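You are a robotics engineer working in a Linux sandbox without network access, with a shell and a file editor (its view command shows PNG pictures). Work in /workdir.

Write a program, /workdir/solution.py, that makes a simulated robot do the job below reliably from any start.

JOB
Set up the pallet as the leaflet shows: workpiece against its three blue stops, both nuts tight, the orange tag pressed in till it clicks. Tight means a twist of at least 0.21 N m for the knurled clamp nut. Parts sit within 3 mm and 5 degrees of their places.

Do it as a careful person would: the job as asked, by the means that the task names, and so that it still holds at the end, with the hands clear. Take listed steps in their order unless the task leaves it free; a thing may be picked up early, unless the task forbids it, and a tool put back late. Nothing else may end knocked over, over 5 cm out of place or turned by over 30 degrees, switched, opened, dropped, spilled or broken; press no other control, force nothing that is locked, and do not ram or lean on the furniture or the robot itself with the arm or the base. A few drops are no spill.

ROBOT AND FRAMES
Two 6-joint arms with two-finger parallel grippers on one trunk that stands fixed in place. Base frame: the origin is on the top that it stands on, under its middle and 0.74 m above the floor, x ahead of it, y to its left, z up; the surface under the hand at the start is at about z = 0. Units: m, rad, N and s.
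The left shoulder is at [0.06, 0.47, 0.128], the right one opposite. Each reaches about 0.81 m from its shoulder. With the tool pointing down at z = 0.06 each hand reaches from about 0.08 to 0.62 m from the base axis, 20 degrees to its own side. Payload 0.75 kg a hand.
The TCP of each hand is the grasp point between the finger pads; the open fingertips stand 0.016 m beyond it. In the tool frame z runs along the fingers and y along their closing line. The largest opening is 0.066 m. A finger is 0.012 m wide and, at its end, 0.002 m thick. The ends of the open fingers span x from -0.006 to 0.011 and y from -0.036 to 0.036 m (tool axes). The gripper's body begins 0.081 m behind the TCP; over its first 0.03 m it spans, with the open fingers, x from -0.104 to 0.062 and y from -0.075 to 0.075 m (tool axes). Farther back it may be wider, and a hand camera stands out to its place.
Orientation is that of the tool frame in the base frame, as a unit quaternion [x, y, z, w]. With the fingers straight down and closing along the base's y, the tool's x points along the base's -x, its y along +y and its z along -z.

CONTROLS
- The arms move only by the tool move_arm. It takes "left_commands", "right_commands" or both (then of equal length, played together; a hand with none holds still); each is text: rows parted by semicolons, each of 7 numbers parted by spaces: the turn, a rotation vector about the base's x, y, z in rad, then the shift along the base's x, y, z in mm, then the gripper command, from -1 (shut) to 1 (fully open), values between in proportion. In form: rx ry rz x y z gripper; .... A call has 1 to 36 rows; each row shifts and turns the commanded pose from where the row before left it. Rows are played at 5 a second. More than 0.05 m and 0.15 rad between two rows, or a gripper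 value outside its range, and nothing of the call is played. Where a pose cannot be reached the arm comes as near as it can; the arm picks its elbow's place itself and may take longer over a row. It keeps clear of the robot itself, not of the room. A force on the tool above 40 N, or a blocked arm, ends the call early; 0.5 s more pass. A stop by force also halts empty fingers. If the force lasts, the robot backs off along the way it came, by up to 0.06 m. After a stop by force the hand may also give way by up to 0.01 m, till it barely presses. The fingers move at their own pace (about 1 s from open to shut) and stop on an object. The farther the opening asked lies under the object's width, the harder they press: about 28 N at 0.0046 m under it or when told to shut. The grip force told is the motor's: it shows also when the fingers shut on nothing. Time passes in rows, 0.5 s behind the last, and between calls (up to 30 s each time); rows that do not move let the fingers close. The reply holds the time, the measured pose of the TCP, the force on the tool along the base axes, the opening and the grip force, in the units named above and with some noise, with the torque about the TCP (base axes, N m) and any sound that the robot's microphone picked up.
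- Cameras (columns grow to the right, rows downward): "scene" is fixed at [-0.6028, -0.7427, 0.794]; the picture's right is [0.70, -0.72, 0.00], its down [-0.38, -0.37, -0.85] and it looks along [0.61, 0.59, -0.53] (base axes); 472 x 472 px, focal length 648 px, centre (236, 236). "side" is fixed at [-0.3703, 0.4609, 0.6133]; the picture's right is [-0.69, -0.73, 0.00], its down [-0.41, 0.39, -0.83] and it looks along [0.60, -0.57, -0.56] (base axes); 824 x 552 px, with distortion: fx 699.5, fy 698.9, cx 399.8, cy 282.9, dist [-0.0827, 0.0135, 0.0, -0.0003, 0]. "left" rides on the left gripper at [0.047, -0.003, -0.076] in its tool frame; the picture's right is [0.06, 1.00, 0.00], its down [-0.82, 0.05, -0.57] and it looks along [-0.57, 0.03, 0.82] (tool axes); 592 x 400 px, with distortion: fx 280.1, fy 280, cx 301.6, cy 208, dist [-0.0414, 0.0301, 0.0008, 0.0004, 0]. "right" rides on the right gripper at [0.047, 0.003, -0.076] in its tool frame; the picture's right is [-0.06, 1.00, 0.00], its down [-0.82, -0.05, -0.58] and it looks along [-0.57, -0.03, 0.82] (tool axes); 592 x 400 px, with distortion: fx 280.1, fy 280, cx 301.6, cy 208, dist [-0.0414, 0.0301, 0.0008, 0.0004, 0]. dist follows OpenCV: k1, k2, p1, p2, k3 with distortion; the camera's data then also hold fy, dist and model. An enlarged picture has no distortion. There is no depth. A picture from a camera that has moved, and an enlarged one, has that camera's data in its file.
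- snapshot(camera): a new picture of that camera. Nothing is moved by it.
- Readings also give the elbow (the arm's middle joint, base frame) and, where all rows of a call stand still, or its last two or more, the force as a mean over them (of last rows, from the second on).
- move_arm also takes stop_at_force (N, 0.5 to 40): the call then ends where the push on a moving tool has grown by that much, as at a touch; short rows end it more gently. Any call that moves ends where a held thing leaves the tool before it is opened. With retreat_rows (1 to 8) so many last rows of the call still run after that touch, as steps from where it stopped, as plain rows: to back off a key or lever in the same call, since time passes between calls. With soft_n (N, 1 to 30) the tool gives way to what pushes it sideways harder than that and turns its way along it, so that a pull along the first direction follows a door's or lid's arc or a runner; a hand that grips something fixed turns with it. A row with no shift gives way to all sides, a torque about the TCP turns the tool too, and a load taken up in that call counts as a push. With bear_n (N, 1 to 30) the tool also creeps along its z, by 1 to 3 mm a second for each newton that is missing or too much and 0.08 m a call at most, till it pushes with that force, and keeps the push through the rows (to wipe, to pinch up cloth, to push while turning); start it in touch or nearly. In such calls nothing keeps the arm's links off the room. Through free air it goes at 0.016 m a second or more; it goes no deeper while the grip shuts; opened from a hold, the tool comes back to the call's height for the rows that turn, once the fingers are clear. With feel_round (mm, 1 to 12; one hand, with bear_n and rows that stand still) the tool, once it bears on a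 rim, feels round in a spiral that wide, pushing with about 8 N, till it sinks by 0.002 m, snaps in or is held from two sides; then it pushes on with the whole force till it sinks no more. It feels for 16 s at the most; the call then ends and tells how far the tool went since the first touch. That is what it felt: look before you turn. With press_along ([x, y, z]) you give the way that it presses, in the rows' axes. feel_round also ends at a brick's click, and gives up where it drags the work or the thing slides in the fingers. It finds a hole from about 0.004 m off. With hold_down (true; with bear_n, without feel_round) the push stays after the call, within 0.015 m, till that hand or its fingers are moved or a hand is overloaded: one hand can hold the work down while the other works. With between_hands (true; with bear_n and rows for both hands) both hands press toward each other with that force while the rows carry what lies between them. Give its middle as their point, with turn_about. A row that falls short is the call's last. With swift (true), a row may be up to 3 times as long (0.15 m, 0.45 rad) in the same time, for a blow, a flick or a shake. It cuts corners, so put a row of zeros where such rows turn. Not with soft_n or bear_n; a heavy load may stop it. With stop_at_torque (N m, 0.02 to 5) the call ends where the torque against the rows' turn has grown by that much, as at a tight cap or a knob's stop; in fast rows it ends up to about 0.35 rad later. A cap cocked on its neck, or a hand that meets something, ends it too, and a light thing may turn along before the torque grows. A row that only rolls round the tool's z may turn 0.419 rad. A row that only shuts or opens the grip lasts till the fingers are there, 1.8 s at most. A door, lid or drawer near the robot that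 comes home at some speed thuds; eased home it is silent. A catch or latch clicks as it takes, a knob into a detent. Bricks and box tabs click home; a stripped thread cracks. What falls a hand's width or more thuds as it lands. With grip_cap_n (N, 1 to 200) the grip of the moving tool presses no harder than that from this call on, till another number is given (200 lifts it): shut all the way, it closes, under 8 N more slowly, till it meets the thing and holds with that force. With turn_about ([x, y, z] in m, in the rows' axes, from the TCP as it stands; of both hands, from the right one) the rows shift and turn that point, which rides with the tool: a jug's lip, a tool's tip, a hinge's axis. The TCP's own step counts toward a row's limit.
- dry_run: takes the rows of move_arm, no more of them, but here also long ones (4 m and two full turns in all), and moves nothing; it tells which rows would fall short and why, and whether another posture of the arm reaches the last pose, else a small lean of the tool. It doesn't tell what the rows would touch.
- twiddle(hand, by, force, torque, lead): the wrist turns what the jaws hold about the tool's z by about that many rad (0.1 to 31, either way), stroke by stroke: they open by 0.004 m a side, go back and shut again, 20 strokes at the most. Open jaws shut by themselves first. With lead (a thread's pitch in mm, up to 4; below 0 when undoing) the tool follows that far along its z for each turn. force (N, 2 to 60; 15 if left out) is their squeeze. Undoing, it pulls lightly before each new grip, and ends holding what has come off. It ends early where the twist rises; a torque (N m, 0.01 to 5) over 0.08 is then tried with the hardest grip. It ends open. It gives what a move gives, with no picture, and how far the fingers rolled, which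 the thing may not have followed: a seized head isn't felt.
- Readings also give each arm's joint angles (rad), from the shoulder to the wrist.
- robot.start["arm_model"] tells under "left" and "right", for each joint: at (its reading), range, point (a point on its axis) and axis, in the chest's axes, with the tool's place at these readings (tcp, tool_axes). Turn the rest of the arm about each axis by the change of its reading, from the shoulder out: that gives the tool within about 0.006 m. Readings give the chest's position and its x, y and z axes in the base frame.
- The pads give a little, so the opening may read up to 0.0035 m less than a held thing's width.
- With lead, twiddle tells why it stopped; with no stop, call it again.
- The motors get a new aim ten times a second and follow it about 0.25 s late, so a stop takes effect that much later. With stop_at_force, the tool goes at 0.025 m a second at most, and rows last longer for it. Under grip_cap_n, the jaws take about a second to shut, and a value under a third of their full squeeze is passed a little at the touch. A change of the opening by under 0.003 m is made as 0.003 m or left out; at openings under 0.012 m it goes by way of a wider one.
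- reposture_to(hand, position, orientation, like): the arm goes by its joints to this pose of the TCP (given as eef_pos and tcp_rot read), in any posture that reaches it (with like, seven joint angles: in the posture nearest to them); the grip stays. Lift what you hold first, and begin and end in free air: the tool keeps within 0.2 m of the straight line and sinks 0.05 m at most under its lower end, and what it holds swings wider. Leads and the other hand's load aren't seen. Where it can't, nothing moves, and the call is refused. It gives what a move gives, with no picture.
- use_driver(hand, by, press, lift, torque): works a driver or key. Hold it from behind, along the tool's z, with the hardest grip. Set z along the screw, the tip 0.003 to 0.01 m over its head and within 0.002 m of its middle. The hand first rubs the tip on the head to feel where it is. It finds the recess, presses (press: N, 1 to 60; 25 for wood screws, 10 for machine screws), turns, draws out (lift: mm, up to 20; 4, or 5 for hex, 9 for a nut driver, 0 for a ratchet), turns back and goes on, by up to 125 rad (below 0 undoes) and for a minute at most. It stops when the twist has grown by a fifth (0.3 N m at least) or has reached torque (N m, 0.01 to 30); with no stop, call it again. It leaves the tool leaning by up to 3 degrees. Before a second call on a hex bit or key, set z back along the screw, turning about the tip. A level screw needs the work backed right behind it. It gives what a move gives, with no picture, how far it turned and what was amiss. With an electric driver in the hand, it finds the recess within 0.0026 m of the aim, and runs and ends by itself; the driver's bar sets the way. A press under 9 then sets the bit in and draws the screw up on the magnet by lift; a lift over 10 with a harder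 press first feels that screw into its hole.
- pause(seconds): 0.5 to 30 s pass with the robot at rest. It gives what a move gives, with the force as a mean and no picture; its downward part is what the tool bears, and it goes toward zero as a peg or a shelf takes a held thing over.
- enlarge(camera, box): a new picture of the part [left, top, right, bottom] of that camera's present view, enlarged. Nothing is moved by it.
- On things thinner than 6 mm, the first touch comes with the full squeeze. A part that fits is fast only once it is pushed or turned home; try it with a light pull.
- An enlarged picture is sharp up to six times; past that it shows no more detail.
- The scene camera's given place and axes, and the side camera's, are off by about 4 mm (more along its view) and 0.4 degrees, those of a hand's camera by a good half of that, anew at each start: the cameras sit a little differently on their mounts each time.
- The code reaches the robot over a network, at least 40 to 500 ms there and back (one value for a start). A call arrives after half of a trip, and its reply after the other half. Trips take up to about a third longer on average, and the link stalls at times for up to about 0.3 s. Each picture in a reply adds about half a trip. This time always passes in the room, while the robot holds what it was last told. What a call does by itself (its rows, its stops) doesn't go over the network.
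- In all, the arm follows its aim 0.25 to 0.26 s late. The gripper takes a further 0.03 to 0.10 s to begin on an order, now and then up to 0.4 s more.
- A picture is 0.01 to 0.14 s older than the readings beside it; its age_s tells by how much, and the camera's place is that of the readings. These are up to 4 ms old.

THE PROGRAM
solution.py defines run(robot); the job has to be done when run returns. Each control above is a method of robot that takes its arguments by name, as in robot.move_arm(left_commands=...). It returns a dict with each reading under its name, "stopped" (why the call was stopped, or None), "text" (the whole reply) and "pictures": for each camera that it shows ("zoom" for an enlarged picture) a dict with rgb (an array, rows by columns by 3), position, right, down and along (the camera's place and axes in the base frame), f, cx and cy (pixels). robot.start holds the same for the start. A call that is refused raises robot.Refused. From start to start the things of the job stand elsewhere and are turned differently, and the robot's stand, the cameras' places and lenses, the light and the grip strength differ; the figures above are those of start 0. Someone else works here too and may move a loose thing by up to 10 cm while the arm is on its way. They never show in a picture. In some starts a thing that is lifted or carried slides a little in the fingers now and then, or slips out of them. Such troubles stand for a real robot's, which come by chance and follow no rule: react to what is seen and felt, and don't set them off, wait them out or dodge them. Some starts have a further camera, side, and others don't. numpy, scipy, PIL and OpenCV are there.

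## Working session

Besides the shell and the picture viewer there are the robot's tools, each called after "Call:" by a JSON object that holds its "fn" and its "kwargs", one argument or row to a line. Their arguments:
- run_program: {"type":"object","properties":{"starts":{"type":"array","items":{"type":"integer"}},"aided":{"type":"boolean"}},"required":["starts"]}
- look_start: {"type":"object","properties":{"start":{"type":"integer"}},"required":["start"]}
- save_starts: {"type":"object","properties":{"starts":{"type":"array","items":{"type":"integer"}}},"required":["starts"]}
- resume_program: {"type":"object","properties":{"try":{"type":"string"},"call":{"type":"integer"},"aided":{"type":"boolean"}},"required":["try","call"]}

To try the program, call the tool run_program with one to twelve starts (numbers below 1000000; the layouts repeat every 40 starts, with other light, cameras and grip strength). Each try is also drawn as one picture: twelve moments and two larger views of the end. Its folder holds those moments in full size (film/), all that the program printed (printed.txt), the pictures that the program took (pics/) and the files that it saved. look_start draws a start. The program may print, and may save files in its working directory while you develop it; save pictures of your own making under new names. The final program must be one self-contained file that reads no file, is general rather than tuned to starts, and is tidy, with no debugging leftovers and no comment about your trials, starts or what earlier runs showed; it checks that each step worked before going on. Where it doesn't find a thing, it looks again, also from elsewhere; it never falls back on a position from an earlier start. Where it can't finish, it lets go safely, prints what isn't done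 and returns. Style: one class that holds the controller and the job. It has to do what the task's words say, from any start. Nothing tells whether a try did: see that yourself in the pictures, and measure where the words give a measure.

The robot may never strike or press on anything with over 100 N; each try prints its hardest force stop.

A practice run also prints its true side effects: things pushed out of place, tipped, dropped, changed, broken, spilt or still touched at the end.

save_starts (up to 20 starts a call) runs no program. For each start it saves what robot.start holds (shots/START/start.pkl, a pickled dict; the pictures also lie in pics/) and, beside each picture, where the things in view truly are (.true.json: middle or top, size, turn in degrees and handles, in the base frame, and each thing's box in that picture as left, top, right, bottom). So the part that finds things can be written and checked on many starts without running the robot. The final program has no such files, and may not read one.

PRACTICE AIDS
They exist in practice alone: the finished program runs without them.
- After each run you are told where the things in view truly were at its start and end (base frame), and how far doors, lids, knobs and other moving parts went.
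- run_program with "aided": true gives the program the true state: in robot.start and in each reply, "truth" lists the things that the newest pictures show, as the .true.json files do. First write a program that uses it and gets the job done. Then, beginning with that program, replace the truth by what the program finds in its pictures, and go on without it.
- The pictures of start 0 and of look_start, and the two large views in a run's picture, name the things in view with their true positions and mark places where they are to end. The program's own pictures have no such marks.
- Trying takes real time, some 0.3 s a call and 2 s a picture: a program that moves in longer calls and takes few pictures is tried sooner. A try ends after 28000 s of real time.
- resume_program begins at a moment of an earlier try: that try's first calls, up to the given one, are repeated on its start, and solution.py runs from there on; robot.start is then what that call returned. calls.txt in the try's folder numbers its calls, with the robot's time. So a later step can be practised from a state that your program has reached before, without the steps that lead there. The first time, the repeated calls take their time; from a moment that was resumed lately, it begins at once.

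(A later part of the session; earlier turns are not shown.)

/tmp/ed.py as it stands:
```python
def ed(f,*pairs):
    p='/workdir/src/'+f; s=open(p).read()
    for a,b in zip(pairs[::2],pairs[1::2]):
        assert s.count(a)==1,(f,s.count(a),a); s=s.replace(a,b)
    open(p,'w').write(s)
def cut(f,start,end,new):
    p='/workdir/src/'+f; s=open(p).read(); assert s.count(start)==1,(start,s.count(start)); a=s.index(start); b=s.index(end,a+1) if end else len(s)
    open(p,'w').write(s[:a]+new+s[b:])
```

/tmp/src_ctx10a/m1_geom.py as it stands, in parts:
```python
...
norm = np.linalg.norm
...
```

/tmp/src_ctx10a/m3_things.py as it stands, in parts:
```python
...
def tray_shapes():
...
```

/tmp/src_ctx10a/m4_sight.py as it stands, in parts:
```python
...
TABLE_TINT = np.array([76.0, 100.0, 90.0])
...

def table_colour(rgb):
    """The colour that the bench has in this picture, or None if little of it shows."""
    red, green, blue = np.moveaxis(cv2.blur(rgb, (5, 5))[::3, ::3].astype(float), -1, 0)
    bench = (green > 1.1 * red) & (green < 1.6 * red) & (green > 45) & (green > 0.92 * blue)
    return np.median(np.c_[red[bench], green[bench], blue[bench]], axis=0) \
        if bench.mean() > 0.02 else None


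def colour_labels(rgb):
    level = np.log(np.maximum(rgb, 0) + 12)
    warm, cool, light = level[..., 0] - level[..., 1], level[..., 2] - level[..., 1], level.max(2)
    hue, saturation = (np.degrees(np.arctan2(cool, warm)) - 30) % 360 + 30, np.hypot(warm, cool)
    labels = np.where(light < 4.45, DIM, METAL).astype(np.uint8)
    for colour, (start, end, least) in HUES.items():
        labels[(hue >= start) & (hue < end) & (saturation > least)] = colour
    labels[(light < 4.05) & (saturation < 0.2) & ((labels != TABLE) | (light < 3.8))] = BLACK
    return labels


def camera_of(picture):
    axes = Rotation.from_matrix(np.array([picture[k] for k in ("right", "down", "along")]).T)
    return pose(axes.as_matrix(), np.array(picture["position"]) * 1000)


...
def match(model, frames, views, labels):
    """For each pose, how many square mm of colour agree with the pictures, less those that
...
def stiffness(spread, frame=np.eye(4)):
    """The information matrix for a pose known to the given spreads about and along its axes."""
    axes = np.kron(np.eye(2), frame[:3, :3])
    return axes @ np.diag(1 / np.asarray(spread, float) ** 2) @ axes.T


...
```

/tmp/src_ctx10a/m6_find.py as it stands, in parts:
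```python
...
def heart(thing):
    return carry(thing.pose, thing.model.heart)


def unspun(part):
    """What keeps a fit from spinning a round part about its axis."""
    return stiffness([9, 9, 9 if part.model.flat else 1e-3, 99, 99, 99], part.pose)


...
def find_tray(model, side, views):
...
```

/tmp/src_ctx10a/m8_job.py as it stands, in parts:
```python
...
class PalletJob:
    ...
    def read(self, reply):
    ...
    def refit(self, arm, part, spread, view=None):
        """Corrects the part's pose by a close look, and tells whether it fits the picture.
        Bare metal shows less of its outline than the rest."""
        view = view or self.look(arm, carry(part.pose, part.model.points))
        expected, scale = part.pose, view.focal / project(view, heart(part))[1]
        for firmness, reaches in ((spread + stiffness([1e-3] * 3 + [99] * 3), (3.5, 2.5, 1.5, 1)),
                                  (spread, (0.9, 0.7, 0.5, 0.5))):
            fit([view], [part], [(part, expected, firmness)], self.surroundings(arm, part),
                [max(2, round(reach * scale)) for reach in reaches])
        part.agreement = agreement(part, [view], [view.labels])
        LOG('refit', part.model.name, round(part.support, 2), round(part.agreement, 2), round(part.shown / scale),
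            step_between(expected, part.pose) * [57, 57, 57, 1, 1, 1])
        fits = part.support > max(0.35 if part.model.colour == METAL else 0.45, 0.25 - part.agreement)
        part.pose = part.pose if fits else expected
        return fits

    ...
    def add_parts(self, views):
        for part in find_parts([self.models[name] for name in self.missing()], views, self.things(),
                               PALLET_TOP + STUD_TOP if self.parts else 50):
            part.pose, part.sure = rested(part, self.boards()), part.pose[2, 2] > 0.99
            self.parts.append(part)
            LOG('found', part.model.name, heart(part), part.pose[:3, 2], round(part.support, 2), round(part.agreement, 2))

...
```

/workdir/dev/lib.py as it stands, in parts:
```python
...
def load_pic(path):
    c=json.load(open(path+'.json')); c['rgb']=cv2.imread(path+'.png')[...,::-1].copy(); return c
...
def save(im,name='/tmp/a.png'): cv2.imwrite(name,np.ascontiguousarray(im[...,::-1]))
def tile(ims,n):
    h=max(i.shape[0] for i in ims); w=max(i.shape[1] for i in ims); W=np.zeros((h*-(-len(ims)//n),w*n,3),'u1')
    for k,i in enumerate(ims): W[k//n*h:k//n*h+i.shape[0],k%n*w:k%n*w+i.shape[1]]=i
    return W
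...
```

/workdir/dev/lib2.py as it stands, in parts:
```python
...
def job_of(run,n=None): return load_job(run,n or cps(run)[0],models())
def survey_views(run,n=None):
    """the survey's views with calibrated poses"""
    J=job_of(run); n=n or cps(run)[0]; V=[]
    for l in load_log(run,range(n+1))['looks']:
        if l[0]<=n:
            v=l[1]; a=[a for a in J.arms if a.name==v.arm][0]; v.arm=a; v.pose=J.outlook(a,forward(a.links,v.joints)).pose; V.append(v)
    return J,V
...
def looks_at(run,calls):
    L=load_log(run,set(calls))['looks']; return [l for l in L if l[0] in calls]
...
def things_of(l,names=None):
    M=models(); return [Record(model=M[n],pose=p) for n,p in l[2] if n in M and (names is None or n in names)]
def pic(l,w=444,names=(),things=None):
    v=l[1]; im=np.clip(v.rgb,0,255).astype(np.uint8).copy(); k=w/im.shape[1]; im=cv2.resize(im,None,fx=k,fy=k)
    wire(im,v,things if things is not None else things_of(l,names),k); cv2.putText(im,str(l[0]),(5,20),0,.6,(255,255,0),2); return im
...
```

View /tmp/a.png

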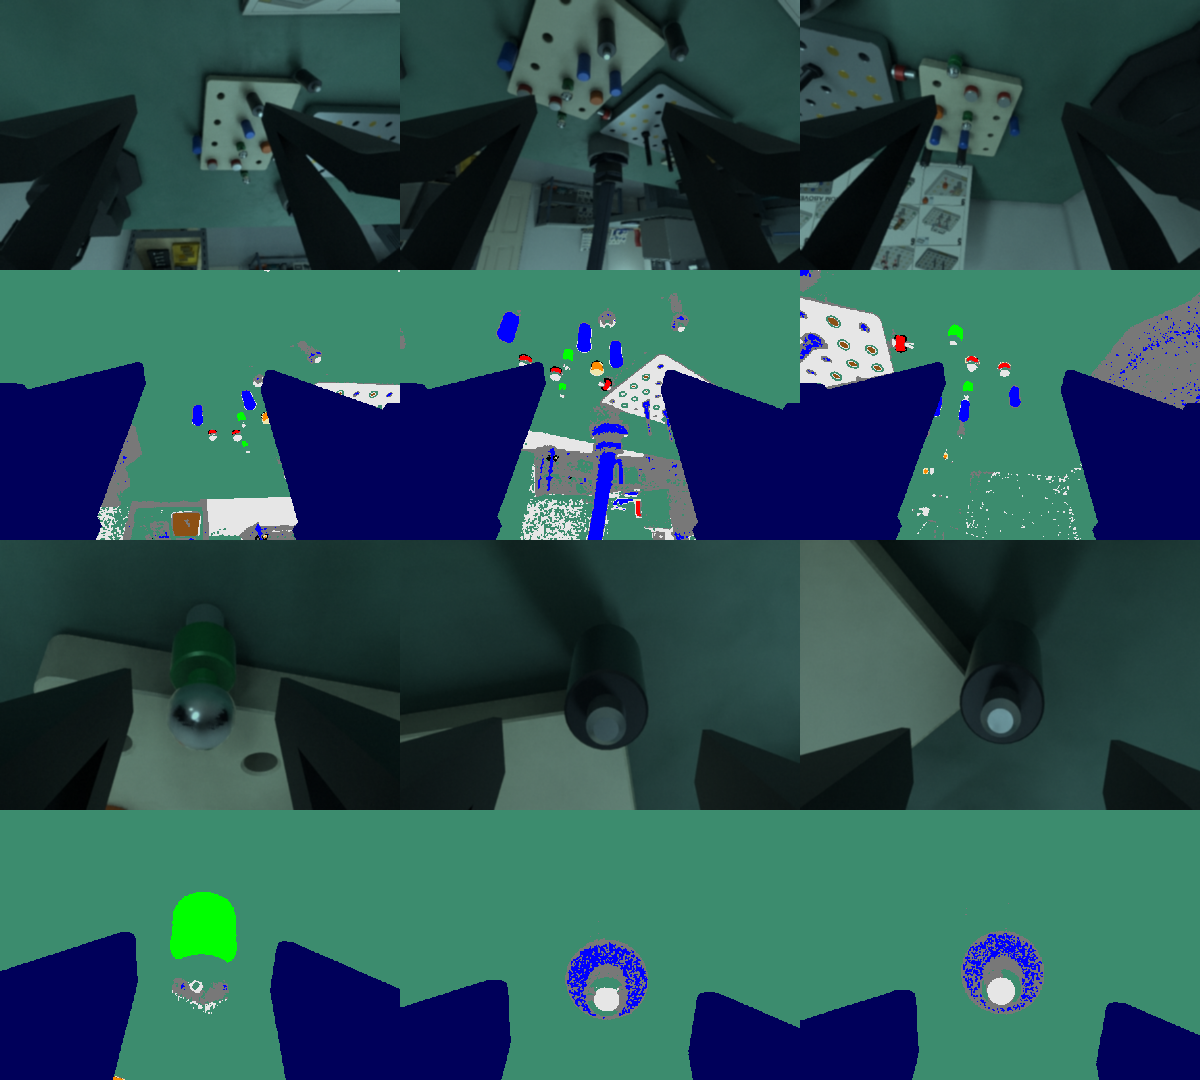

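```bash
cd /workdir && cat > /tmp/a.py <<'E'
exec(open('/workdir/dev/lib2.py').read())
ims=[]
for s in (76,75,77):
    F=sorted(glob.glob('runs/038_start%d/pics/*.png'%s))
    for pat,k in (('left',0),('left',7),('right',7)):
        f=[f for f in F if pat in f][k]; p=load_pic(f[:-4]); print(f,table_colour(p['rgb'])); ims.append(cv2.resize(p['rgb'],(400,270)))
save(tile(ims,3))
E
rm -f /tmp/a.png; python3 /tmp/a.py
```

```text
runs/038_start76/pics/000_left.png [69. 93. 97.]
runs/038_start76/pics/019_left.png [ 94. 126. 131.]
runs/038_start76/pics/052_right.png [68. 87. 77.]
runs/038_start75/pics/000_left.png [68. 93. 81.]
runs/038_start75/pics/019_left.png [ 80. 107.  94.]
runs/038_start75/pics/051_right.png [69. 92. 81.]
runs/038_start77/pics/000_left.png [56. 77. 68.]
runs/038_start77/pics/019_left.png [67. 89. 79.]
runs/038_start77/pics/051_right.png [ 78.  102.5  88. ]
```

View /tmp/a.png

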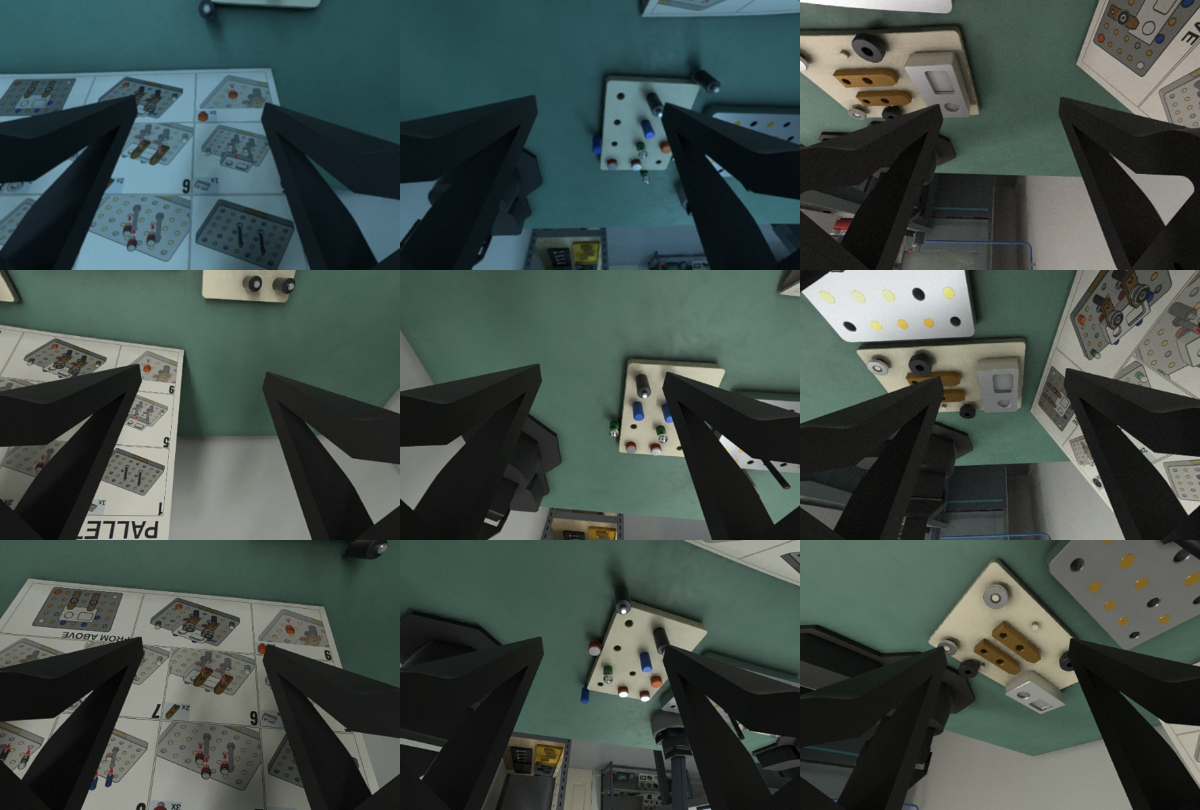

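Call:
{"fn": "save_starts", "kwargs": {
  "starts": [1000,1001,1002,1003,1004,1005,1006,1007,1008,1009,1010,1011,1012,1013,1014,1015,1016,1017,1018,1019]
}}

```text
shots/1000: start.pkl, pics/000_scene.true.json, pics/000_right.true.json, pics/000_left.true.json, pics/000_side.true.json
shots/1001: start.pkl, pics/000_scene.true.json, pics/000_right.true.json, pics/000_left.true.json, pics/000_side.true.json
shots/1002: start.pkl, pics/000_scene.true.json, pics/000_right.true.json, pics/000_left.true.json, pics/000_side.true.json
shots/1003: start.pkl, pics/000_scene.true.json, pics/000_right.true.json, pics/000_left.true.json, pics/000_side.true.json
shots/1004: start.pkl, pics/000_scene.true.json, pics/000_right.true.json, pics/000_left.true.json, pics/000_side.true.json
shots/1005: start.pkl, pics/000_scene.true.json, pics/000_right.true.json, pics/000_left.true.json, pics/000_side.true.json
shots/1006: start.pkl, pics/000_scene.true.json, pics/000_right.true.json, pics/000_left.true.json, pics/000_side.true.json
shots/1007: start.pkl, pics/000_scene.true.json, pics/000_right.true.json, pics/000_left.true.json, pics/000_side.true.json
shots/1008: start.pkl, pics/000_scene.true.json, pics/000_right.true.json, pics/000_left.true.json, pics/000_side.true.json
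shots/1009: start.pkl, pics/000_scene.true.json, pics/000_right.true.json, pics/000_left.true.json, pics/000_side.true.json
shots/1010: start.pkl, pics/000_scene.true.json, pics/000_right.true.json, pics/000_left.true.json, pics/000_side.true.json
shots/1011: start.pkl, pics/000_scene.true.json, pics/000_right.true.json, pics/000_left.true.json, pics/000_side.true.json
shots/1012: start.pkl, pics/000_scene.true.json, pics/000_right.true.json, pics/000_left.true.json, pics/000_side.true.json
shots/1013: start.pkl, pics/000_scene.true.json, pics/000_right.true.json, pics/000_left.true.json, pics/000_side.true.json
shots/1014: start.pkl, pics/000_scene.true.json, pics/000_right.true.json, pics/000_left.true.json, pics/000_side.true.json
shots/1015: start.pkl, pics/000_scene.true.json, pics/000_right.true.json, pics/000_left.true.json, pics/000_side.true.json
shots/1016: start.pkl, pics/000_scene.true.json, pics/000_right.true.json, pics/000_left.true.json, pics/000_side.true.json
shots/1017: start.pkl, pics/000_scene.true.json, pics/000_right.true.json, pics/000_left.true.json, pics/000_side.true.json
shots/1018: start.pkl, pics/000_scene.true.json, pics/000_right.true.json, pics/000_left.true.json, pics/000_side.true.json
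shots/1019: start.pkl, pics/000_scene.true.json, pics/000_right.true.json, pics/000_left.true.json, pics/000_side.true.json
```

Call:
{"fn": "save_starts", "kwargs": {
  "starts": [1020,1021,1022,1023,1024,1025,1026,1027,1028,1029,1030,1031,1032,1033,1034,1035,1036,1037,1038,1039]
}}

```text
shots/1020: start.pkl, pics/000_scene.true.json, pics/000_right.true.json, pics/000_left.true.json, pics/000_side.true.json
shots/1021: start.pkl, pics/000_scene.true.json, pics/000_right.true.json, pics/000_left.true.json, pics/000_side.true.json
shots/1022: start.pkl, pics/000_scene.true.json, pics/000_right.true.json, pics/000_left.true.json, pics/000_side.true.json
shots/1023: start.pkl, pics/000_scene.true.json, pics/000_right.true.json, pics/000_left.true.json, pics/000_side.true.json
shots/1024: start.pkl, pics/000_scene.true.json, pics/000_right.true.json, pics/000_left.true.json, pics/000_side.true.json
shots/1025: start.pkl, pics/000_scene.true.json, pics/000_right.true.json, pics/000_left.true.json, pics/000_side.true.json
shots/1026: start.pkl, pics/000_scene.true.json, pics/000_right.true.json, pics/000_left.true.json, pics/000_side.true.json
shots/1027: start.pkl, pics/000_scene.true.json, pics/000_right.true.json, pics/000_left.true.json, pics/000_side.true.json
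shots/1028: start.pkl, pics/000_scene.true.json, pics/000_right.true.json, pics/000_left.true.json, pics/000_side.true.json
shots/1029: start.pkl, pics/000_scene.true.json, pics/000_right.true.json, pics/000_left.true.json, pics/000_side.true.json
shots/1030: start.pkl, pics/000_scene.true.json, pics/000_right.true.json, pics/000_left.true.json, pics/000_side.true.json
shots/1031: start.pkl, pics/000_scene.true.json, pics/000_right.true.json, pics/000_left.true.json, pics/000_side.true.json
shots/1032: start.pkl, pics/000_scene.true.json, pics/000_right.true.json, pics/000_left.true.json, pics/000_side.true.json
shots/1033: start.pkl, pics/000_scene.true.json, pics/000_right.true.json, pics/000_left.true.json, pics/000_side.true.json
shots/1034: start.pkl, pics/000_scene.true.json, pics/000_right.true.json, pics/000_left.true.json, pics/000_side.true.json
shots/1035: start.pkl, pics/000_scene.true.json, pics/000_right.true.json, pics/000_left.true.json, pics/000_side.true.json
shots/1036: start.pkl, pics/000_scene.true.json, pics/000_right.true.json, pics/000_left.true.json, pics/000_side.true.json
shots/1037: start.pkl, pics/000_scene.true.json, pics/000_right.true.json, pics/000_left.true.json, pics/000_side.true.json
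shots/1038: start.pkl, pics/000_scene.true.json, pics/000_right.true.json, pics/000_left.true.json, pics/000_side.true.json
shots/1039: start.pkl, pics/000_scene.true.json, pics/000_right.true.json, pics/000_left.true.json, pics/000_side.true.json
```

Call:
{"fn": "save_starts", "kwargs": {
  "starts": [1040,1041,1042,1043,1044,1045,1046,1047,1048,1049,1050,1051,1052,1053,1054,1055,1056,1057,1058,1059]
}}

```text
shots/1040: start.pkl, pics/000_scene.true.json, pics/000_right.true.json, pics/000_left.true.json, pics/000_side.true.json
shots/1041: start.pkl, pics/000_scene.true.json, pics/000_right.true.json, pics/000_left.true.json, pics/000_side.true.json
shots/1042: start.pkl, pics/000_scene.true.json, pics/000_right.true.json, pics/000_left.true.json, pics/000_side.true.json
shots/1043: start.pkl, pics/000_scene.true.json, pics/000_right.true.json, pics/000_left.true.json, pics/000_side.true.json
shots/1044: start.pkl, pics/000_scene.true.json, pics/000_right.true.json, pics/000_left.true.json, pics/000_side.true.json
shots/1045: start.pkl, pics/000_scene.true.json, pics/000_right.true.json, pics/000_left.true.json, pics/000_side.true.json
shots/1046: start.pkl, pics/000_scene.true.json, pics/000_right.true.json, pics/000_left.true.json, pics/000_side.true.json
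shots/1047: start.pkl, pics/000_scene.true.json, pics/000_right.true.json, pics/000_left.true.json, pics/000_side.true.json
shots/1048: start.pkl, pics/000_scene.true.json, pics/000_right.true.json, pics/000_left.true.json, pics/000_side.true.json
shots/1049: start.pkl, pics/000_scene.true.json, pics/000_right.true.json, pics/000_left.true.json, pics/000_side.true.json
shots/1050: start.pkl, pics/000_scene.true.json, pics/000_right.true.json, pics/000_left.true.json, pics/000_side.true.json
shots/1051: start.pkl, pics/000_scene.true.json, pics/000_right.true.json, pics/000_left.true.json, pics/000_side.true.json
shots/1052: start.pkl, pics/000_scene.true.json, pics/000_right.true.json, pics/000_left.true.json, pics/000_side.true.json
shots/1053: start.pkl, pics/000_scene.true.json, pics/000_right.true.json, pics/000_left.true.json, pics/000_side.true.json
shots/1054: start.pkl, pics/000_scene.true.json, pics/000_right.true.json, pics/000_left.true.json, pics/000_side.true.json
shots/1055: start.pkl, pics/000_scene.true.json, pics/000_right.true.json, pics/000_left.true.json, pics/000_side.true.json
shots/1056: start.pkl, pics/000_scene.true.json, pics/000_right.true.json, pics/000_left.true.json, pics/000_side.true.json
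shots/1057: start.pkl, pics/000_scene.true.json, pics/000_right.true.json, pics/000_left.true.json, pics/000_side.true.json
shots/1058: start.pkl, pics/000_scene.true.json, pics/000_right.true.json, pics/000_left.true.json, pics/000_side.true.json
shots/1059: start.pkl, pics/000_scene.true.json, pics/000_right.true.json, pics/000_left.true.json, pics/000_side.true.json
```

Call:
{"fn": "save_starts", "kwargs": {
  "starts": [1060,1061,1062,1063,1064,1065,1066,1067,1068,1069,1070,1071,1072,1073,1074,1075,1076,1077,1078,1079]
}}

```text
shots/1060: start.pkl, pics/000_scene.true.json, pics/000_right.true.json, pics/000_left.true.json, pics/000_side.true.json
shots/1061: start.pkl, pics/000_scene.true.json, pics/000_right.true.json, pics/000_left.true.json, pics/000_side.true.json
shots/1062: start.pkl, pics/000_scene.true.json, pics/000_right.true.json, pics/000_left.true.json, pics/000_side.true.json
shots/1063: start.pkl, pics/000_scene.true.json, pics/000_right.true.json, pics/000_left.true.json, pics/000_side.true.json
shots/1064: start.pkl, pics/000_scene.true.json, pics/000_right.true.json, pics/000_left.true.json, pics/000_side.true.json
shots/1065: start.pkl, pics/000_scene.true.json, pics/000_right.true.json, pics/000_left.true.json, pics/000_side.true.json
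shots/1066: start.pkl, pics/000_scene.true.json, pics/000_right.true.json, pics/000_left.true.json, pics/000_side.true.json
shots/1067: start.pkl, pics/000_scene.true.json, pics/000_right.true.json, pics/000_left.true.json, pics/000_side.true.json
shots/1068: start.pkl, pics/000_scene.true.json, pics/000_right.true.json, pics/000_left.true.json, pics/000_side.true.json
shots/1069: start.pkl, pics/000_scene.true.json, pics/000_right.true.json, pics/000_left.true.json, pics/000_side.true.json
shots/1070: start.pkl, pics/000_scene.true.json, pics/000_right.true.json, pics/000_left.true.json, pics/000_side.true.json
shots/1071: start.pkl, pics/000_scene.true.json, pics/000_right.true.json, pics/000_left.true.json, pics/000_side.true.json
shots/1072: start.pkl, pics/000_scene.true.json, pics/000_right.true.json, pics/000_left.true.json, pics/000_side.true.json
shots/1073: start.pkl, pics/000_scene.true.json, pics/000_right.true.json, pics/000_left.true.json, pics/000_side.true.json
shots/1074: start.pkl, pics/000_scene.true.json, pics/000_right.true.json, pics/000_left.true.json, pics/000_side.true.json
shots/1075: start.pkl, pics/000_scene.true.json, pics/000_right.true.json, pics/000_left.true.json, pics/000_side.true.json
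shots/1076: start.pkl, pics/000_scene.true.json, pics/000_right.true.json, pics/000_left.true.json, pics/000_side.true.json
shots/1077: start.pkl, pics/000_scene.true.json, pics/000_right.true.json, pics/000_left.true.json, pics/000_side.true.json
start 1078: the simulator could not run this start; take another
shots/1079: start.pkl, pics/000_scene.true.json, pics/000_right.true.json, pics/000_left.true.json, pics/000_side.true.json
```

Call:
{"fn": "save_starts", "kwargs": {
  "starts": [1080,1081,1082,1083,1084,1085,1086,1087,1088,1089,1090,1091,1092,1093,1094,1095,1096,1097,1098,1099]
}}

```text
shots/1080: start.pkl, pics/000_scene.true.json, pics/000_right.true.json, pics/000_left.true.json, pics/000_side.true.json
shots/1081: start.pkl, pics/000_scene.true.json, pics/000_right.true.json, pics/000_left.true.json, pics/000_side.true.json
shots/1082: start.pkl, pics/000_scene.true.json, pics/000_right.true.json, pics/000_left.true.json, pics/000_side.true.json
shots/1083: start.pkl, pics/000_scene.true.json, pics/000_right.true.json, pics/000_left.true.json, pics/000_side.true.json
shots/1084: start.pkl, pics/000_scene.true.json, pics/000_right.true.json, pics/000_left.true.json, pics/000_side.true.json
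shots/1085: start.pkl, pics/000_scene.true.json, pics/000_right.true.json, pics/000_left.true.json, pics/000_side.true.json
shots/1086: start.pkl, pics/000_scene.true.json, pics/000_right.true.json, pics/000_left.true.json, pics/000_side.true.json
shots/1087: start.pkl, pics/000_scene.true.json, pics/000_right.true.json, pics/000_left.true.json, pics/000_side.true.json
shots/1088: start.pkl, pics/000_scene.true.json, pics/000_right.true.json, pics/000_left.true.json, pics/000_side.true.json
shots/1089: start.pkl, pics/000_scene.true.json, pics/000_right.true.json, pics/000_left.true.json, pics/000_side.true.json
shots/1090: start.pkl, pics/000_scene.true.json, pics/000_right.true.json, pics/000_left.true.json, pics/000_side.true.json
shots/1091: start.pkl, pics/000_scene.true.json, pics/000_right.true.json, pics/000_left.true.json, pics/000_side.true.json
shots/1092: start.pkl, pics/000_scene.true.json, pics/000_right.true.json, pics/000_left.true.json, pics/000_side.true.json
shots/1093: start.pkl, pics/000_scene.true.json, pics/000_right.true.json, pics/000_left.true.json, pics/000_side.true.json
shots/1094: start.pkl, pics/000_scene.true.json, pics/000_right.true.json, pics/000_left.true.json, pics/000_side.true.json
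shots/1095: start.pkl, pics/000_scene.true.json, pics/000_right.true.json, pics/000_left.true.json, pics/000_side.true.json
shots/1096: start.pkl, pics/000_scene.true.json, pics/000_right.true.json, pics/000_left.true.json, pics/000_side.true.json
shots/1097: start.pkl, pics/000_scene.true.json, pics/000_right.true.json, pics/000_left.true.json, pics/000_side.true.json
shots/1098: start.pkl, pics/000_scene.true.json, pics/000_right.true.json, pics/000_left.true.json, pics/000_side.true.json
shots/1099: start.pkl, pics/000_scene.true.json, pics/000_right.true.json, pics/000_left.true.json, pics/000_side.true.json
```

```bash
cd /workdir; ls shots/1000 shots/1000/pics
```

```text
shots/1000:
pics
start.pkl

shots/1000/pics:
000_left.json
000_left.png
000_left.true.json
000_right.json
000_right.png
000_right.true.json
000_scene.json
000_scene.png
000_scene.true.json
000_side.json
000_side.png
000_side.true.json
```

```bash
cd /workdir && cat > /tmp/cam.py <<'E'
exec(open('/workdir/dev/lib2.py').read())
R=[]
for d in sorted(glob.glob('shots/*'),key=lambda d:int(d.split('/')[1])):
    s=int(d.split('/')[1])
    for c in ('left','right'):
        try: p=load_pic(d+'/pics/000_'+c)
        except Exception as e: continue
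        rgb=p['rgb'].astype(np.float32)
        fing=np.vstack([rgb[300:390,20:110].reshape(-1,3),rgb[300:390,490:580].reshape(-1,3)]).mean(0)
        cam=camera_of(p); u,v=np.meshgrid(np.arange(592),np.arange(140)); rays=np.dstack([(u-p['cx'])/p['f'],(v-p['cy'])/p['f'],np.ones(u.shape)])@cam[:3,:3].T
        P=cam[:3,3]+rays*(-cam[2,3]/rays[...,2:])
        b=cv2.blur(rgb,(5,5))[:140]; w=np.log((b[...,0]+1)/(b[...,1]+1)); m=(b[...,1]>35)
        t=np.percentile(w[m],10); mm=m&(w<t+.05); bench=np.median(b[mm],axis=0)
        g=rgb[:140,:,1]; noise=np.median(abs((g-cv2.medianBlur(g,5))[mm]+np.random.uniform(-.5,.5,mm.sum())))*1.48
        gg=cv2.GaussianBlur(rgb[...,1],(0,0),.6); G=np.hypot(*np.gradient(gg)); G2=np.hypot(*np.gradient(cv2.GaussianBlur(gg,(0,0),2))); k=G>np.percentile(G,99.5); sharp=np.median(G[k]/G2[k])
        R.append((s,c=='right',*bench,*fing,noise,sharp,rgb.mean(),p['f']))
R=np.array(R); np.save('/tmp/cam.npy',R)
E
python3 /tmp/cam.py; cat > /tmp/a.py <<'E'
import numpy as np
np.set_printoptions(precision=2,suppress=True,linewidth=200)
R=np.load('/tmp/cam.npy'); print(len(R))
cols={'R/G':R[:,2]/R[:,3]/.76,'B/G':R[:,4]/R[:,3]/.9,'G':R[:,3],'fR':R[:,5]/R[:,6],'fB':R[:,7]/R[:,6],'fG':R[:,6],'noise':R[:,8],'sharp':R[:,9],'mean':R[:,10],'f':R[:,11]}
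for k,x in cols.items(): print(k,np.percentile(x,[0,1,5,25,50,75,95,99,100]),'old',np.percentile(x[R[:,0]<40],[0,100]))
d=np.hypot(np.log(cols['R/G']),np.log(cols['B/G']))
for k in np.argsort(-d)[:22]: print(R[k,:2].astype(int),np.array([x[k] for x in cols.values()]))
E
python3 /tmp/a.py
```

```text
278
R/G [0.88 0.91 0.94 0.97 0.99 1.02 1.06 1.09 1.18] old [0.91 1.18]
B/G [0.87 0.9  0.94 0.97 0.99 1.02 1.06 1.08 1.11] old [0.89 1.1 ]
G [ 65.04  70.82  76.82  85.42  92.28 100.57 113.72 123.5  126.2 ] old [ 65.04 125.52]
fR [0.88 0.92 0.95 0.98 1.   1.03 1.07 1.11 1.24] old [0.92 1.24]
fB [0.84 0.86 0.9  0.94 0.97 0.99 1.03 1.06 1.09] old [0.85 1.09]
fG [26.88 34.04 38.46 46.33 52.62 59.32 69.73 74.8  84.89] old [31.93 84.89]
noise [0.61 0.64 0.65 0.85 1.28 1.76 2.22 2.32 2.36] old [0.61 2.32]
sharp [1.78 1.78 1.87 2.07 2.25 2.45 2.73 2.82 2.9 ] old [1.82 2.79]
mean [ 62.26  66.63  70.94  80.22  85.93  93.06 102.   111.34 115.11] old [ 63.05 113.03]
f [280.1 280.1 280.1 280.1 280.1 280.1 280.1 280.1 280.1] old [280.1 280.1]
[1075    0] [  1.18   0.89 101.6    1.19   0.86  57.68   0.79   1.97  88.49 280.1 ]
[39  0] [  1.18   0.89  69.16   1.24   0.85  31.93   1.27   1.82  71.31 280.1 ]
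[1059    0] [  0.88   1.07  90.08   0.88   1.06  43.9    2.02   1.88  80.71 280.1 ]
[1009    0] [  1.03   0.87  82.64   1.06   0.84  38.63   1.34   2.55  70.4  280.1 ]
[1095    1] [  1.09   0.9   97.6    1.09   0.86  51.86   0.69   2.65  87.33 280.1 ]
[1085    0] [  0.9    1.07  93.76   0.92   1.05  59.65   1.01   2.39  90.82 280.1 ]
[31  0] [  1.09   0.92  65.04   1.14   0.9   60.33   1.9    2.34  70.82 280.1 ]
[9 0] [  0.92   1.1   97.52   0.93   1.09  34.67   0.87   2.62  87.68 280.1 ]
[1056    0] [  0.91   1.07  86.04   0.92   1.06  42.13   1.34   2.32  84.12 280.1 ]
[1038    1] [  1.08   0.92  98.84   1.08   0.89  66.54   1.6    1.94  98.77 280.1 ]
[1055    1] [  1.09   0.93 102.24   1.08   0.9   59.24   2.02   2.2   94.56 280.1 ]
[1069    0] [  0.97   1.11  79.24   1.     1.09  49.41   1.26   2.85  82.57 280.1 ]
[2 1] [  1.07   0.92 108.84   1.08   0.89  67.31   1.16   2.69  98.14 280.1 ]
[1095    0] [  1.04   0.91  76.96   1.07   0.88  48.67   1.44   2.66  69.48 280.1 ]
[1094    0] [  0.91   1.03 104.44   0.92   1.    57.39   0.83   2.11  93.63 280.1 ]
[18  0] [  0.91   1.04  93.72   0.92   1.02  58.71   1.23   2.1   87.85 280.1 ]
[36  1] [  1.06   0.92 112.36   1.05   0.9   63.42   1.62   2.21  99.1  280.1 ]
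[1018    1] [  0.92   1.04 100.64   0.92   1.02  69.6    0.71   2.65  95.44 280.1 ]
[1025    0] [  1.07   0.94  81.08   1.1    0.92  47.69   1.07   2.    89.54 280.1 ]
[1066    1] [  1.08   0.94  81.64   1.06   0.91  51.04   2.07   2.49  82.07 280.1 ]
[1021    1] [  1.07   0.94  83.36   1.09   0.91  55.54   1.53   2.16  80.8  280.1 ]
[7 0] [  1.07   0.94  79.84   1.09   0.91  43.85   1.07   2.16  75.31 280.1 ]
```

```bash
cd /workdir && cat > /tmp/a.py <<'E'
exec(open('/workdir/dev/lib2.py').read())
def first(rgb,a=10,b=25):
    px=cv2.blur(rgb,(5,5))[::3,::3].reshape(-1,3).astype(float); o=np.argsort(px.sum(1)); m=px[o[len(o)*a//100:len(o)*b//100]].mean(0); return m/m[1]
D=sorted(glob.glob('shots/*'))+['runs/038_start76']
for c in ('left','right','scene'):
  P=[load_pic(d+'/pics/000_'+c)['rgb'] for d in D]
  for ab in ((0,20),(5,20),(10,25)):
    E=[]
    for rgb in P:
        f=first(rgb,*ab); b=table_colour(np.float32(rgb/f))
        E.append([np.nan]*4 if b is None else [*(b/b[1]/TABLE_TINT*100)[::2],*f[::2]])
    E=np.array(E); print(c,ab,np.isnan(E[:,0]).sum(),np.nanpercentile(E[:,0],[0,5,50,95,100]),np.nanpercentile(E[:,1],[0,5,50,95,100]),E[-1], np.nanpercentile(E[:,2],[0,100]))
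E
python3 /tmp/a.py
```

```text
left (0, 20) 0 [0.91 0.97 0.99 1.02 1.16] [0.97 1.01 1.04 1.07 1.11] [1.16 0.97 0.57 1.21] [0.57 1.3 ]
left (5, 20) 0 [0.92 0.97 0.99 1.01 1.14] [0.98 1.01 1.03 1.06 1.1 ] [1.14 0.98 0.58 1.2 ] [0.58 1.3 ]
left (10, 25) 0 [0.93 0.98 1.   1.02 1.12] [0.99 1.02 1.03 1.06 1.08] [1.12 0.99 0.6  1.18] [0.6  1.27]
right (0, 20) 0 [0.96 0.98 1.   1.03 1.05] [1.01 1.02 1.04 1.07 1.1 ] [0.98 1.05 1.04 0.93] [0.88 1.12]
right (5, 20) 0 [0.97 0.98 1.   1.02 1.04] [1.01 1.02 1.04 1.06 1.09] [0.98 1.04 1.04 0.93] [0.89 1.12]
right (10, 25) 0 [0.98 0.99 1.01 1.03 1.06] [1.01 1.02 1.04 1.06 1.08] [0.99 1.04 1.02 0.94] [0.87 1.09]
scene (0, 20) 0 [0.97 0.99 1.02 1.05 1.07] [0.97 0.98 1.   1.02 1.03] [1.04 1.01 0.98 0.97] [0.88 1.1 ]
scene (5, 20) 0 [0.97 0.99 1.02 1.06 1.08] [0.97 0.98 0.99 1.02 1.03] [1.04 1.   0.98 0.98] [0.88 1.1 ]
scene (10, 25) 0 [0.99 1.01 1.05 1.12 1.15] [0.97 0.98 1.01 1.05 1.06] [1.06 1.02 0.96 0.96] [0.83 1.08]
```

```bash
cd /workdir && cat > /tmp/e.py <<'E'
exec(open('dev/ed.py').read())
cut('m4_sight.py','def table_colour(rgb):','def colour_labels','''def table_colour(rgb):
    """The colour that the bench has in this picture, or None if little of it shows. The darkest
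    things in view, the robot's own grey parts, tell roughly what counts as green."""
    pixels = cv2.blur(rgb, (5, 5))[::3, ::3].reshape(-1, 3).astype(float)
    grey = pixels[np.argsort(pixels.sum(axis=1))[:len(pixels) // 4]].mean(axis=0) + 4
    red, green, blue = (pixels / grey * grey[1]).T
    bench = (green > 1.1 * red) & (green < 1.6 * red) & (green > 45) & (green > 0.92 * blue)
    return np.median(pixels[bench], axis=0) if bench.mean() > 0.02 else None


''')
E
python3 /tmp/e.py; cat > /tmp/a.py <<'E'
exec(open('/workdir/dev/lib2.py').read())
def old(rgb):
    red, green, blue = np.moveaxis(cv2.blur(rgb, (5, 5))[::3, ::3].astype(float), -1, 0)
    bench = (green > 1.1 * red) & (green < 1.6 * red) & (green > 45) & (green > 0.92 * blue)
    return np.median(np.c_[red[bench], green[bench], blue[bench]], axis=0) if bench.mean() > 0.02 else None
for run in ('038_start76','038_start79','038_start71','037_start39'):
  for c in ('left','right'):
    F=sorted(glob.glob('runs/%s/pics/*%s.png'%(run,c)))[:40]; P=[load_pic(f[:-4])['rgb'] for f in F]
    for g in (old,table_colour):
        B=[g(p) for p in P]; n=sum(b is None for b in B); B=np.array([b/b[1]/TABLE_TINT*100 for b in B if b is not None]); print(run,c,n,np.median(B,0),B.std(0),end=' | ')
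    print()
run='038_start76'
L=looks_at(run,[253,445,462,15,17,21])
COL=np.uint8([[60,140,110],[240,230,170],[230,230,230],[120,120,120],[0,0,0],[0,0,255],[255,0,0],[0,255,0],[255,140,0],[140,80,20],[255,0,255],[0,0,90],[0,255,255],[90,90,90]])
ims=[]
for l in L[:6]:
    v=l[1]; ims.append(np.vstack([cv2.resize(np.clip(v.rgb,0,255).astype(np.uint8),(400,270)),cv2.resize(COL[v.labels],(400,270),interpolation=0)]))
save(tile(ims,3))
E
rm -f /tmp/a.png; python3 /tmp/a.py
```

```text
038_start76 left 0 [0.99 1.   1.12] [0.04 0.   0.07] | 038_start76 left 0 [0.67 1.   1.17] [0.01 0.   0.01] | 
038_start76 right 0 [1.03 1.   0.98] [0.02 0.   0.01] | 038_start76 right 0 [1.03 1.   0.98] [0.02 0.   0.01] | 
038_start79 left 0 [1.05 1.   0.96] [0.02 0.   0.01] | 038_start79 left 0 [1.05 1.   0.96] [0.02 0.   0.01] | 
038_start79 right 0 [1.04 1.   0.99] [0.03 0.   0.01] | 038_start79 right 0 [1.04 1.   0.99] [0.03 0.   0.01] | 
038_start71 left 0 [0.98 1.   1.01] [0.02 0.   0.01] | 038_start71 left 0 [0.98 1.   1.01] [0.02 0.   0.01] | 
038_start71 right 0 [1.01 1.   1.03] [0.02 0.   0.01] | 038_start71 right 0 [1.01 1.   1.03] [0.02 0.   0.01] | 
037_start39 left 0 [1.17 1.   0.89] [0.01 0.   0.01] | 037_start39 left 0 [1.18 1.   0.9 ] [0.02 0.   0.01] | 
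037_start39 right 0 [1.05 1.   0.97] [0.01 0.   0.01] | 037_start39 right 0 [1.05 1.   0.97] [0.01 0.   0.01] | 
```

View /tmp/a.png

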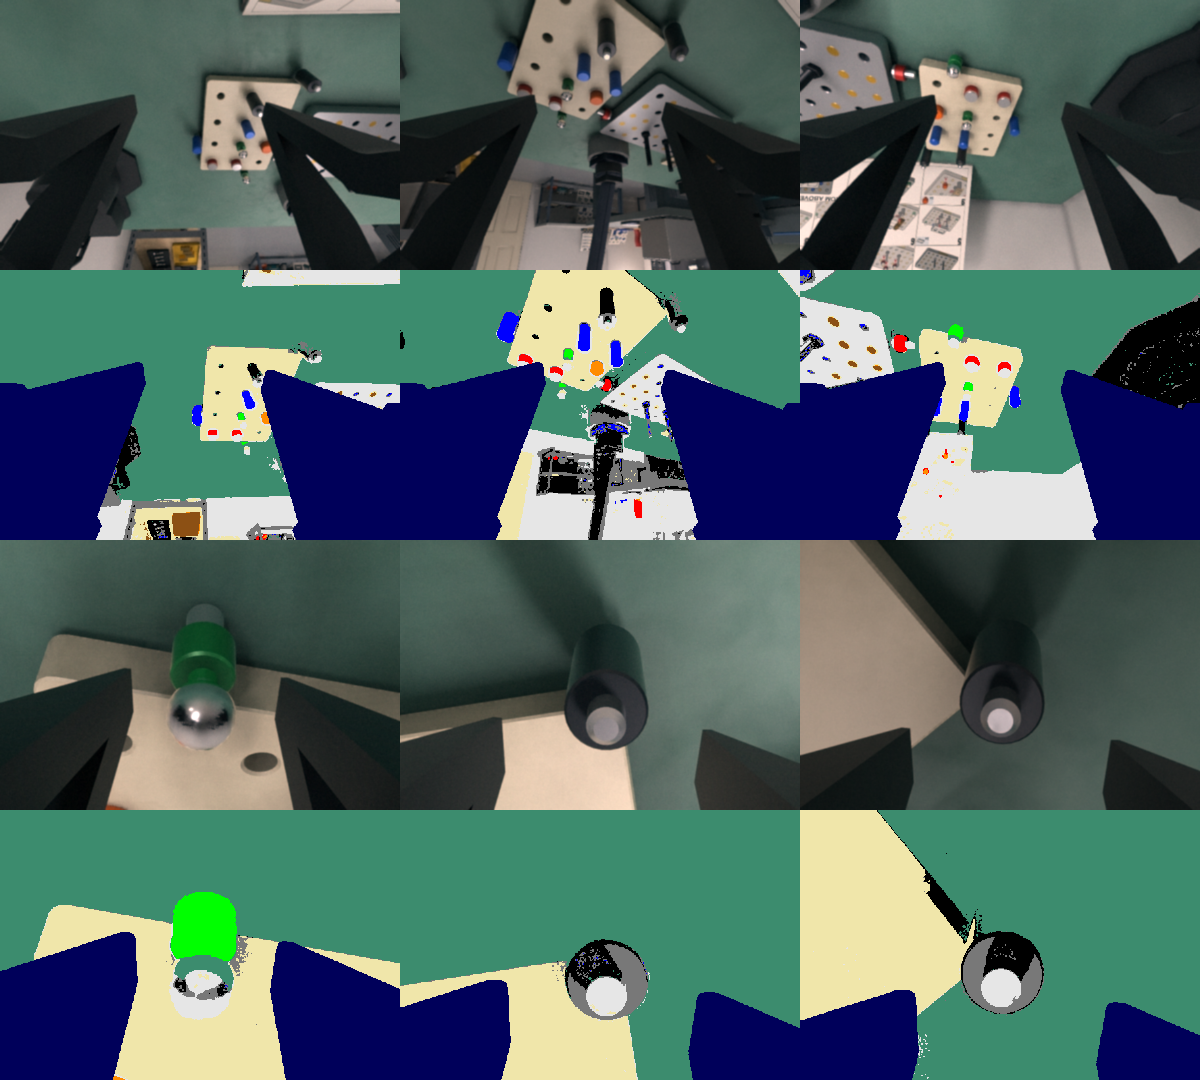

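```bash
cd /workdir && cat > /tmp/a.py <<'E'
import glob,re,collections,numpy as np
np.set_printoptions(precision=2,suppress=True,linewidth=200)
D=collections.defaultdict(list)
for f in glob.glob('runs/03[5-8]_start*/trace.txt'):
    if '038_start76' in f: continue
    L=open(f).read().split('\n')
    for k,l in enumerate(L):
        m=re.match(r'(\d+) t\d+ refit (.*?) (-?[\d.]+) (-?[\d.]+) (\d+) \[',l)
        if m:
            nx=' '.join(L[k+1:k+3]); kind='grip' if ' grip ' in nx or 'not where' in nx else 'insp' if 'misfit' in L[k+1] or 'not in its' in nx else 'down'
            D[m[2],kind].append((float(m[3]),float(m[4]),f.split('/')[1],m[1]))
for (n,kind),v in sorted(D.items()):
    if kind=='down': continue
    a=np.array([x[:2] for x in v]); mar=a[:,0]-np.maximum(.35 if n in('washer','workpiece') else .45,.25-a[:,1])
    print(n,kind,len(a),'sup',np.percentile(a[:,0],[1,5,50]),'agr',np.percentile(a[:,1],[1,5,50]),'fail',[(v[k][2][1:3]+'_'+v[k][2][9:],v[k][3],*v[k][:2]) for k in np.nonzero(mar<0)[0]][:5])
E
python3 /tmp/a.py; cat > /tmp/a.py <<'E'
exec(open('/workdir/dev/lib2.py').read())
run='038_start76'
for l in looks_at(run,[253,445,462,464,482]):
    v=l[1]; t=min(things_of(l,('heel post','datum ball')),key=lambda t:norm(heart(t)-l[3][:3,3])); J=job_of(run); J.refit(J.arms[0],t,stiffness([1e-3, 1e-3, 0.1, 3, 3, 0.3])+unspun(t),v)
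J,V=survey_views(run); J.parts=[]; J.trays=[find_tray(m,s,V) for m,s in zip(tray_shapes(),(1,-1))]; J.add_parts(V)
E
python3 /tmp/a.py
```

```text
datum ball grip 248 sup [0.33 0.64 0.82] agr [-0.25 -0.19  0.47] fail [('35_11', '241', 0.4, -0.19), ('35_12', '398', 0.42, 0.52), ('35_12', '444', 0.22, 0.56), ('36_22', '274', 0.23, 0.32), ('36_22', '300', 0.31, 0.54)]
datum ball insp 91 sup [0.73 0.78 0.89] agr [-0.32 -0.24  0.48] fail []
heel post grip 237 sup [0.57 0.69 0.87] agr [-0.49 -0.41 -0.03] fail [('37_34', '360', 0.44, 0.45)]
heel post insp 88 sup [0.75 0.75 0.84] agr [0.07 0.17 0.48] fail []
nut grip 149 sup [0.52 0.65 0.84] agr [-0.12  0.15  0.52] fail [('36_19', '633', 0.08, -0.94)]
nut insp 718 sup [0.67 0.72 0.81] agr [0.25 0.3  0.55] fail []
rest pad grip 402 sup [0.62 0.7  0.85] agr [-0.14  0.14  0.56] fail [('35_12', '153', 0.0, -0.89), ('38_70', '147', 0.0, -0.89)]
rest pad insp 136 sup [0.59 0.61 0.76] agr [0.43 0.52 0.68] fail []
stop pin grip 323 sup [0.43 0.7  0.88] agr [0.2  0.23 0.66] fail [('37_28', '274', 0.01, -0.93), ('37_27', '277', 0.41, 0.83), ('37_27', '303', 0.44, 0.3), ('37_27', '320', 0.44, 0.3), ('37_27', '337', 0.33, 0.76)]
stop pin insp 128 sup [0.65 0.76 0.88] agr [0.6  0.63 0.75] fail [('35_8', '274', 0.04, 0.35)]
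strap grip 174 sup [0.22 0.82 0.92] agr [0.09 0.84 0.9 ] fail [('35_15', '381', 0.15, -0.86), ('37_36', '544', 0.02, -0.76), ('37_36', '688', 0.25, 0.61), ('37_27', '893', 0.25, 0.4)]
strap insp 78 sup [0.75 0.78 0.92] agr [0.68 0.69 0.75] fail []
tag grip 99 sup [0.14 0.45 0.83] agr [-0.13  0.62  0.85] fail [('35_3', '816', 0.31, 0.28), ('35_3', '824', 0.4, 0.34), ('35_3', '905', 0.14, -0.16), ('35_3', '913', 0.14, -0.13), ('38_71', '886', 0.2, 0.76)]
tag insp 102 sup [0.8  0.85 0.92] agr [0.83 0.84 0.86] fail []
washer grip 162 sup [0.57 0.63 0.74] agr [0.44 0.53 0.85] fail []
washer insp 74 sup [0.74 0.76 0.85] agr [0.5  0.53 0.73] fail []
workpiece grip 102 sup [0.68 0.71 0.77] agr [0.96 0.96 0.97] fail []
workpiece insp 43 sup [0.56 0.59 0.73] agr [0.97 0.97 0.99] fail []
refit datum ball 0.66 0.65 82 [-0.01 -0.01  0.    0.26  0.41 -0.4 ]
refit heel post 0.91 -0.32 93 [ 0.06 -0.06  0.   -1.85 -0.38 -0.11]
refit heel post 0.69 0.57 92 [-0.1  -0.09  0.   -0.2  -0.18  0.3 ]
refit heel post 0.8 -0.31 98 [-0.15 -0.17 -0.    0.21 -0.19  0.2 ]
refit heel post 0.73 -0.2 92 [-0.03 -0.01  0.   -0.08 -0.23  0.2 ]
found strap [  87.4  -241.24   19.01] [0. 0. 1.] 0.84 0.94
found strap [  91.11 -281.04   19.  ] [0. 0. 1.] 0.89 0.9
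found stop pin [195.39 127.8   37.  ] [-0. -0.  1.] 0.97 0.66
found stop pin [195.67 173.74  37.  ] [-0. -0.  1.] 0.95 0.6
found stop pin [153.7  250.57  28.  ] [-0.  0.  1.] 0.86 0.62
found rest pad [104.42  81.03   9.91] [ 0.03 -1.    0.  ] 0.81 0.62
found rest pad [103.36 173.98  26.5 ] [ 0. -0.  1.] 0.9 0.65
found rest pad [103.56 220.07  26.5 ] [ 0. -0.  1.] 0.93 0.71
found datum ball [ 68.67 149.21  18.  ] [-0.  0.  1.] 0.73 0.4
found datum ball [149.56 173.85  27.  ] [-0. -0.  1.] 0.88 0.29
found tag [149.43 127.83  28.  ] [-0. -0.  1.] 0.96 0.66
found nut [ 118.79 -191.93   25.  ] [ 0. -0.  1.] 0.85 0.29
found heel post [274.57 107.71  31.  ] [ 0. -0.  1.] 0.74 0.14
found heel post [241.73 173.78  40.  ] [ 0. -0.  1.] 0.91 0.35
found nut [  87.36 -315.62   25.  ] [ 0. -0.  1.] 0.83 0.31
found workpiece [ 187.65 -251.86   36.53] [-0.  0.  1.] 0.79 0.97
found washer [  15.58 -215.78   25.75] [-0. -0.  1.] 0.74 0.83
found washer [  25.22 -319.47   25.75] [-0. -0.  1.] 0.76 0.95
```

```bash
cd /workdir && cat > /tmp/e.py <<'E'
exec(open('dev/ed.py').read())
ed('m8_job.py','0.25 - part.agreement','0.1 - part.agreement')
E
python3 /tmp/e.py; cat > /tmp/a.py <<'E'
exec(open('/workdir/dev/lib2.py').read())
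run='038_start70'
L=looks_at(run,[455,457,479,510,512,536])
save(tile([pic(l,400) for l in L],3))
E
rm -f /tmp/a.png; python3 /tmp/a.py; python3 -c "
import json
for t in json.load(open('/workdir/shots/30/pics/000_scene.true.json')):
    if 'strap' in str(t): print(t)
" | cut -c1-600
```

```text
(no output)
```

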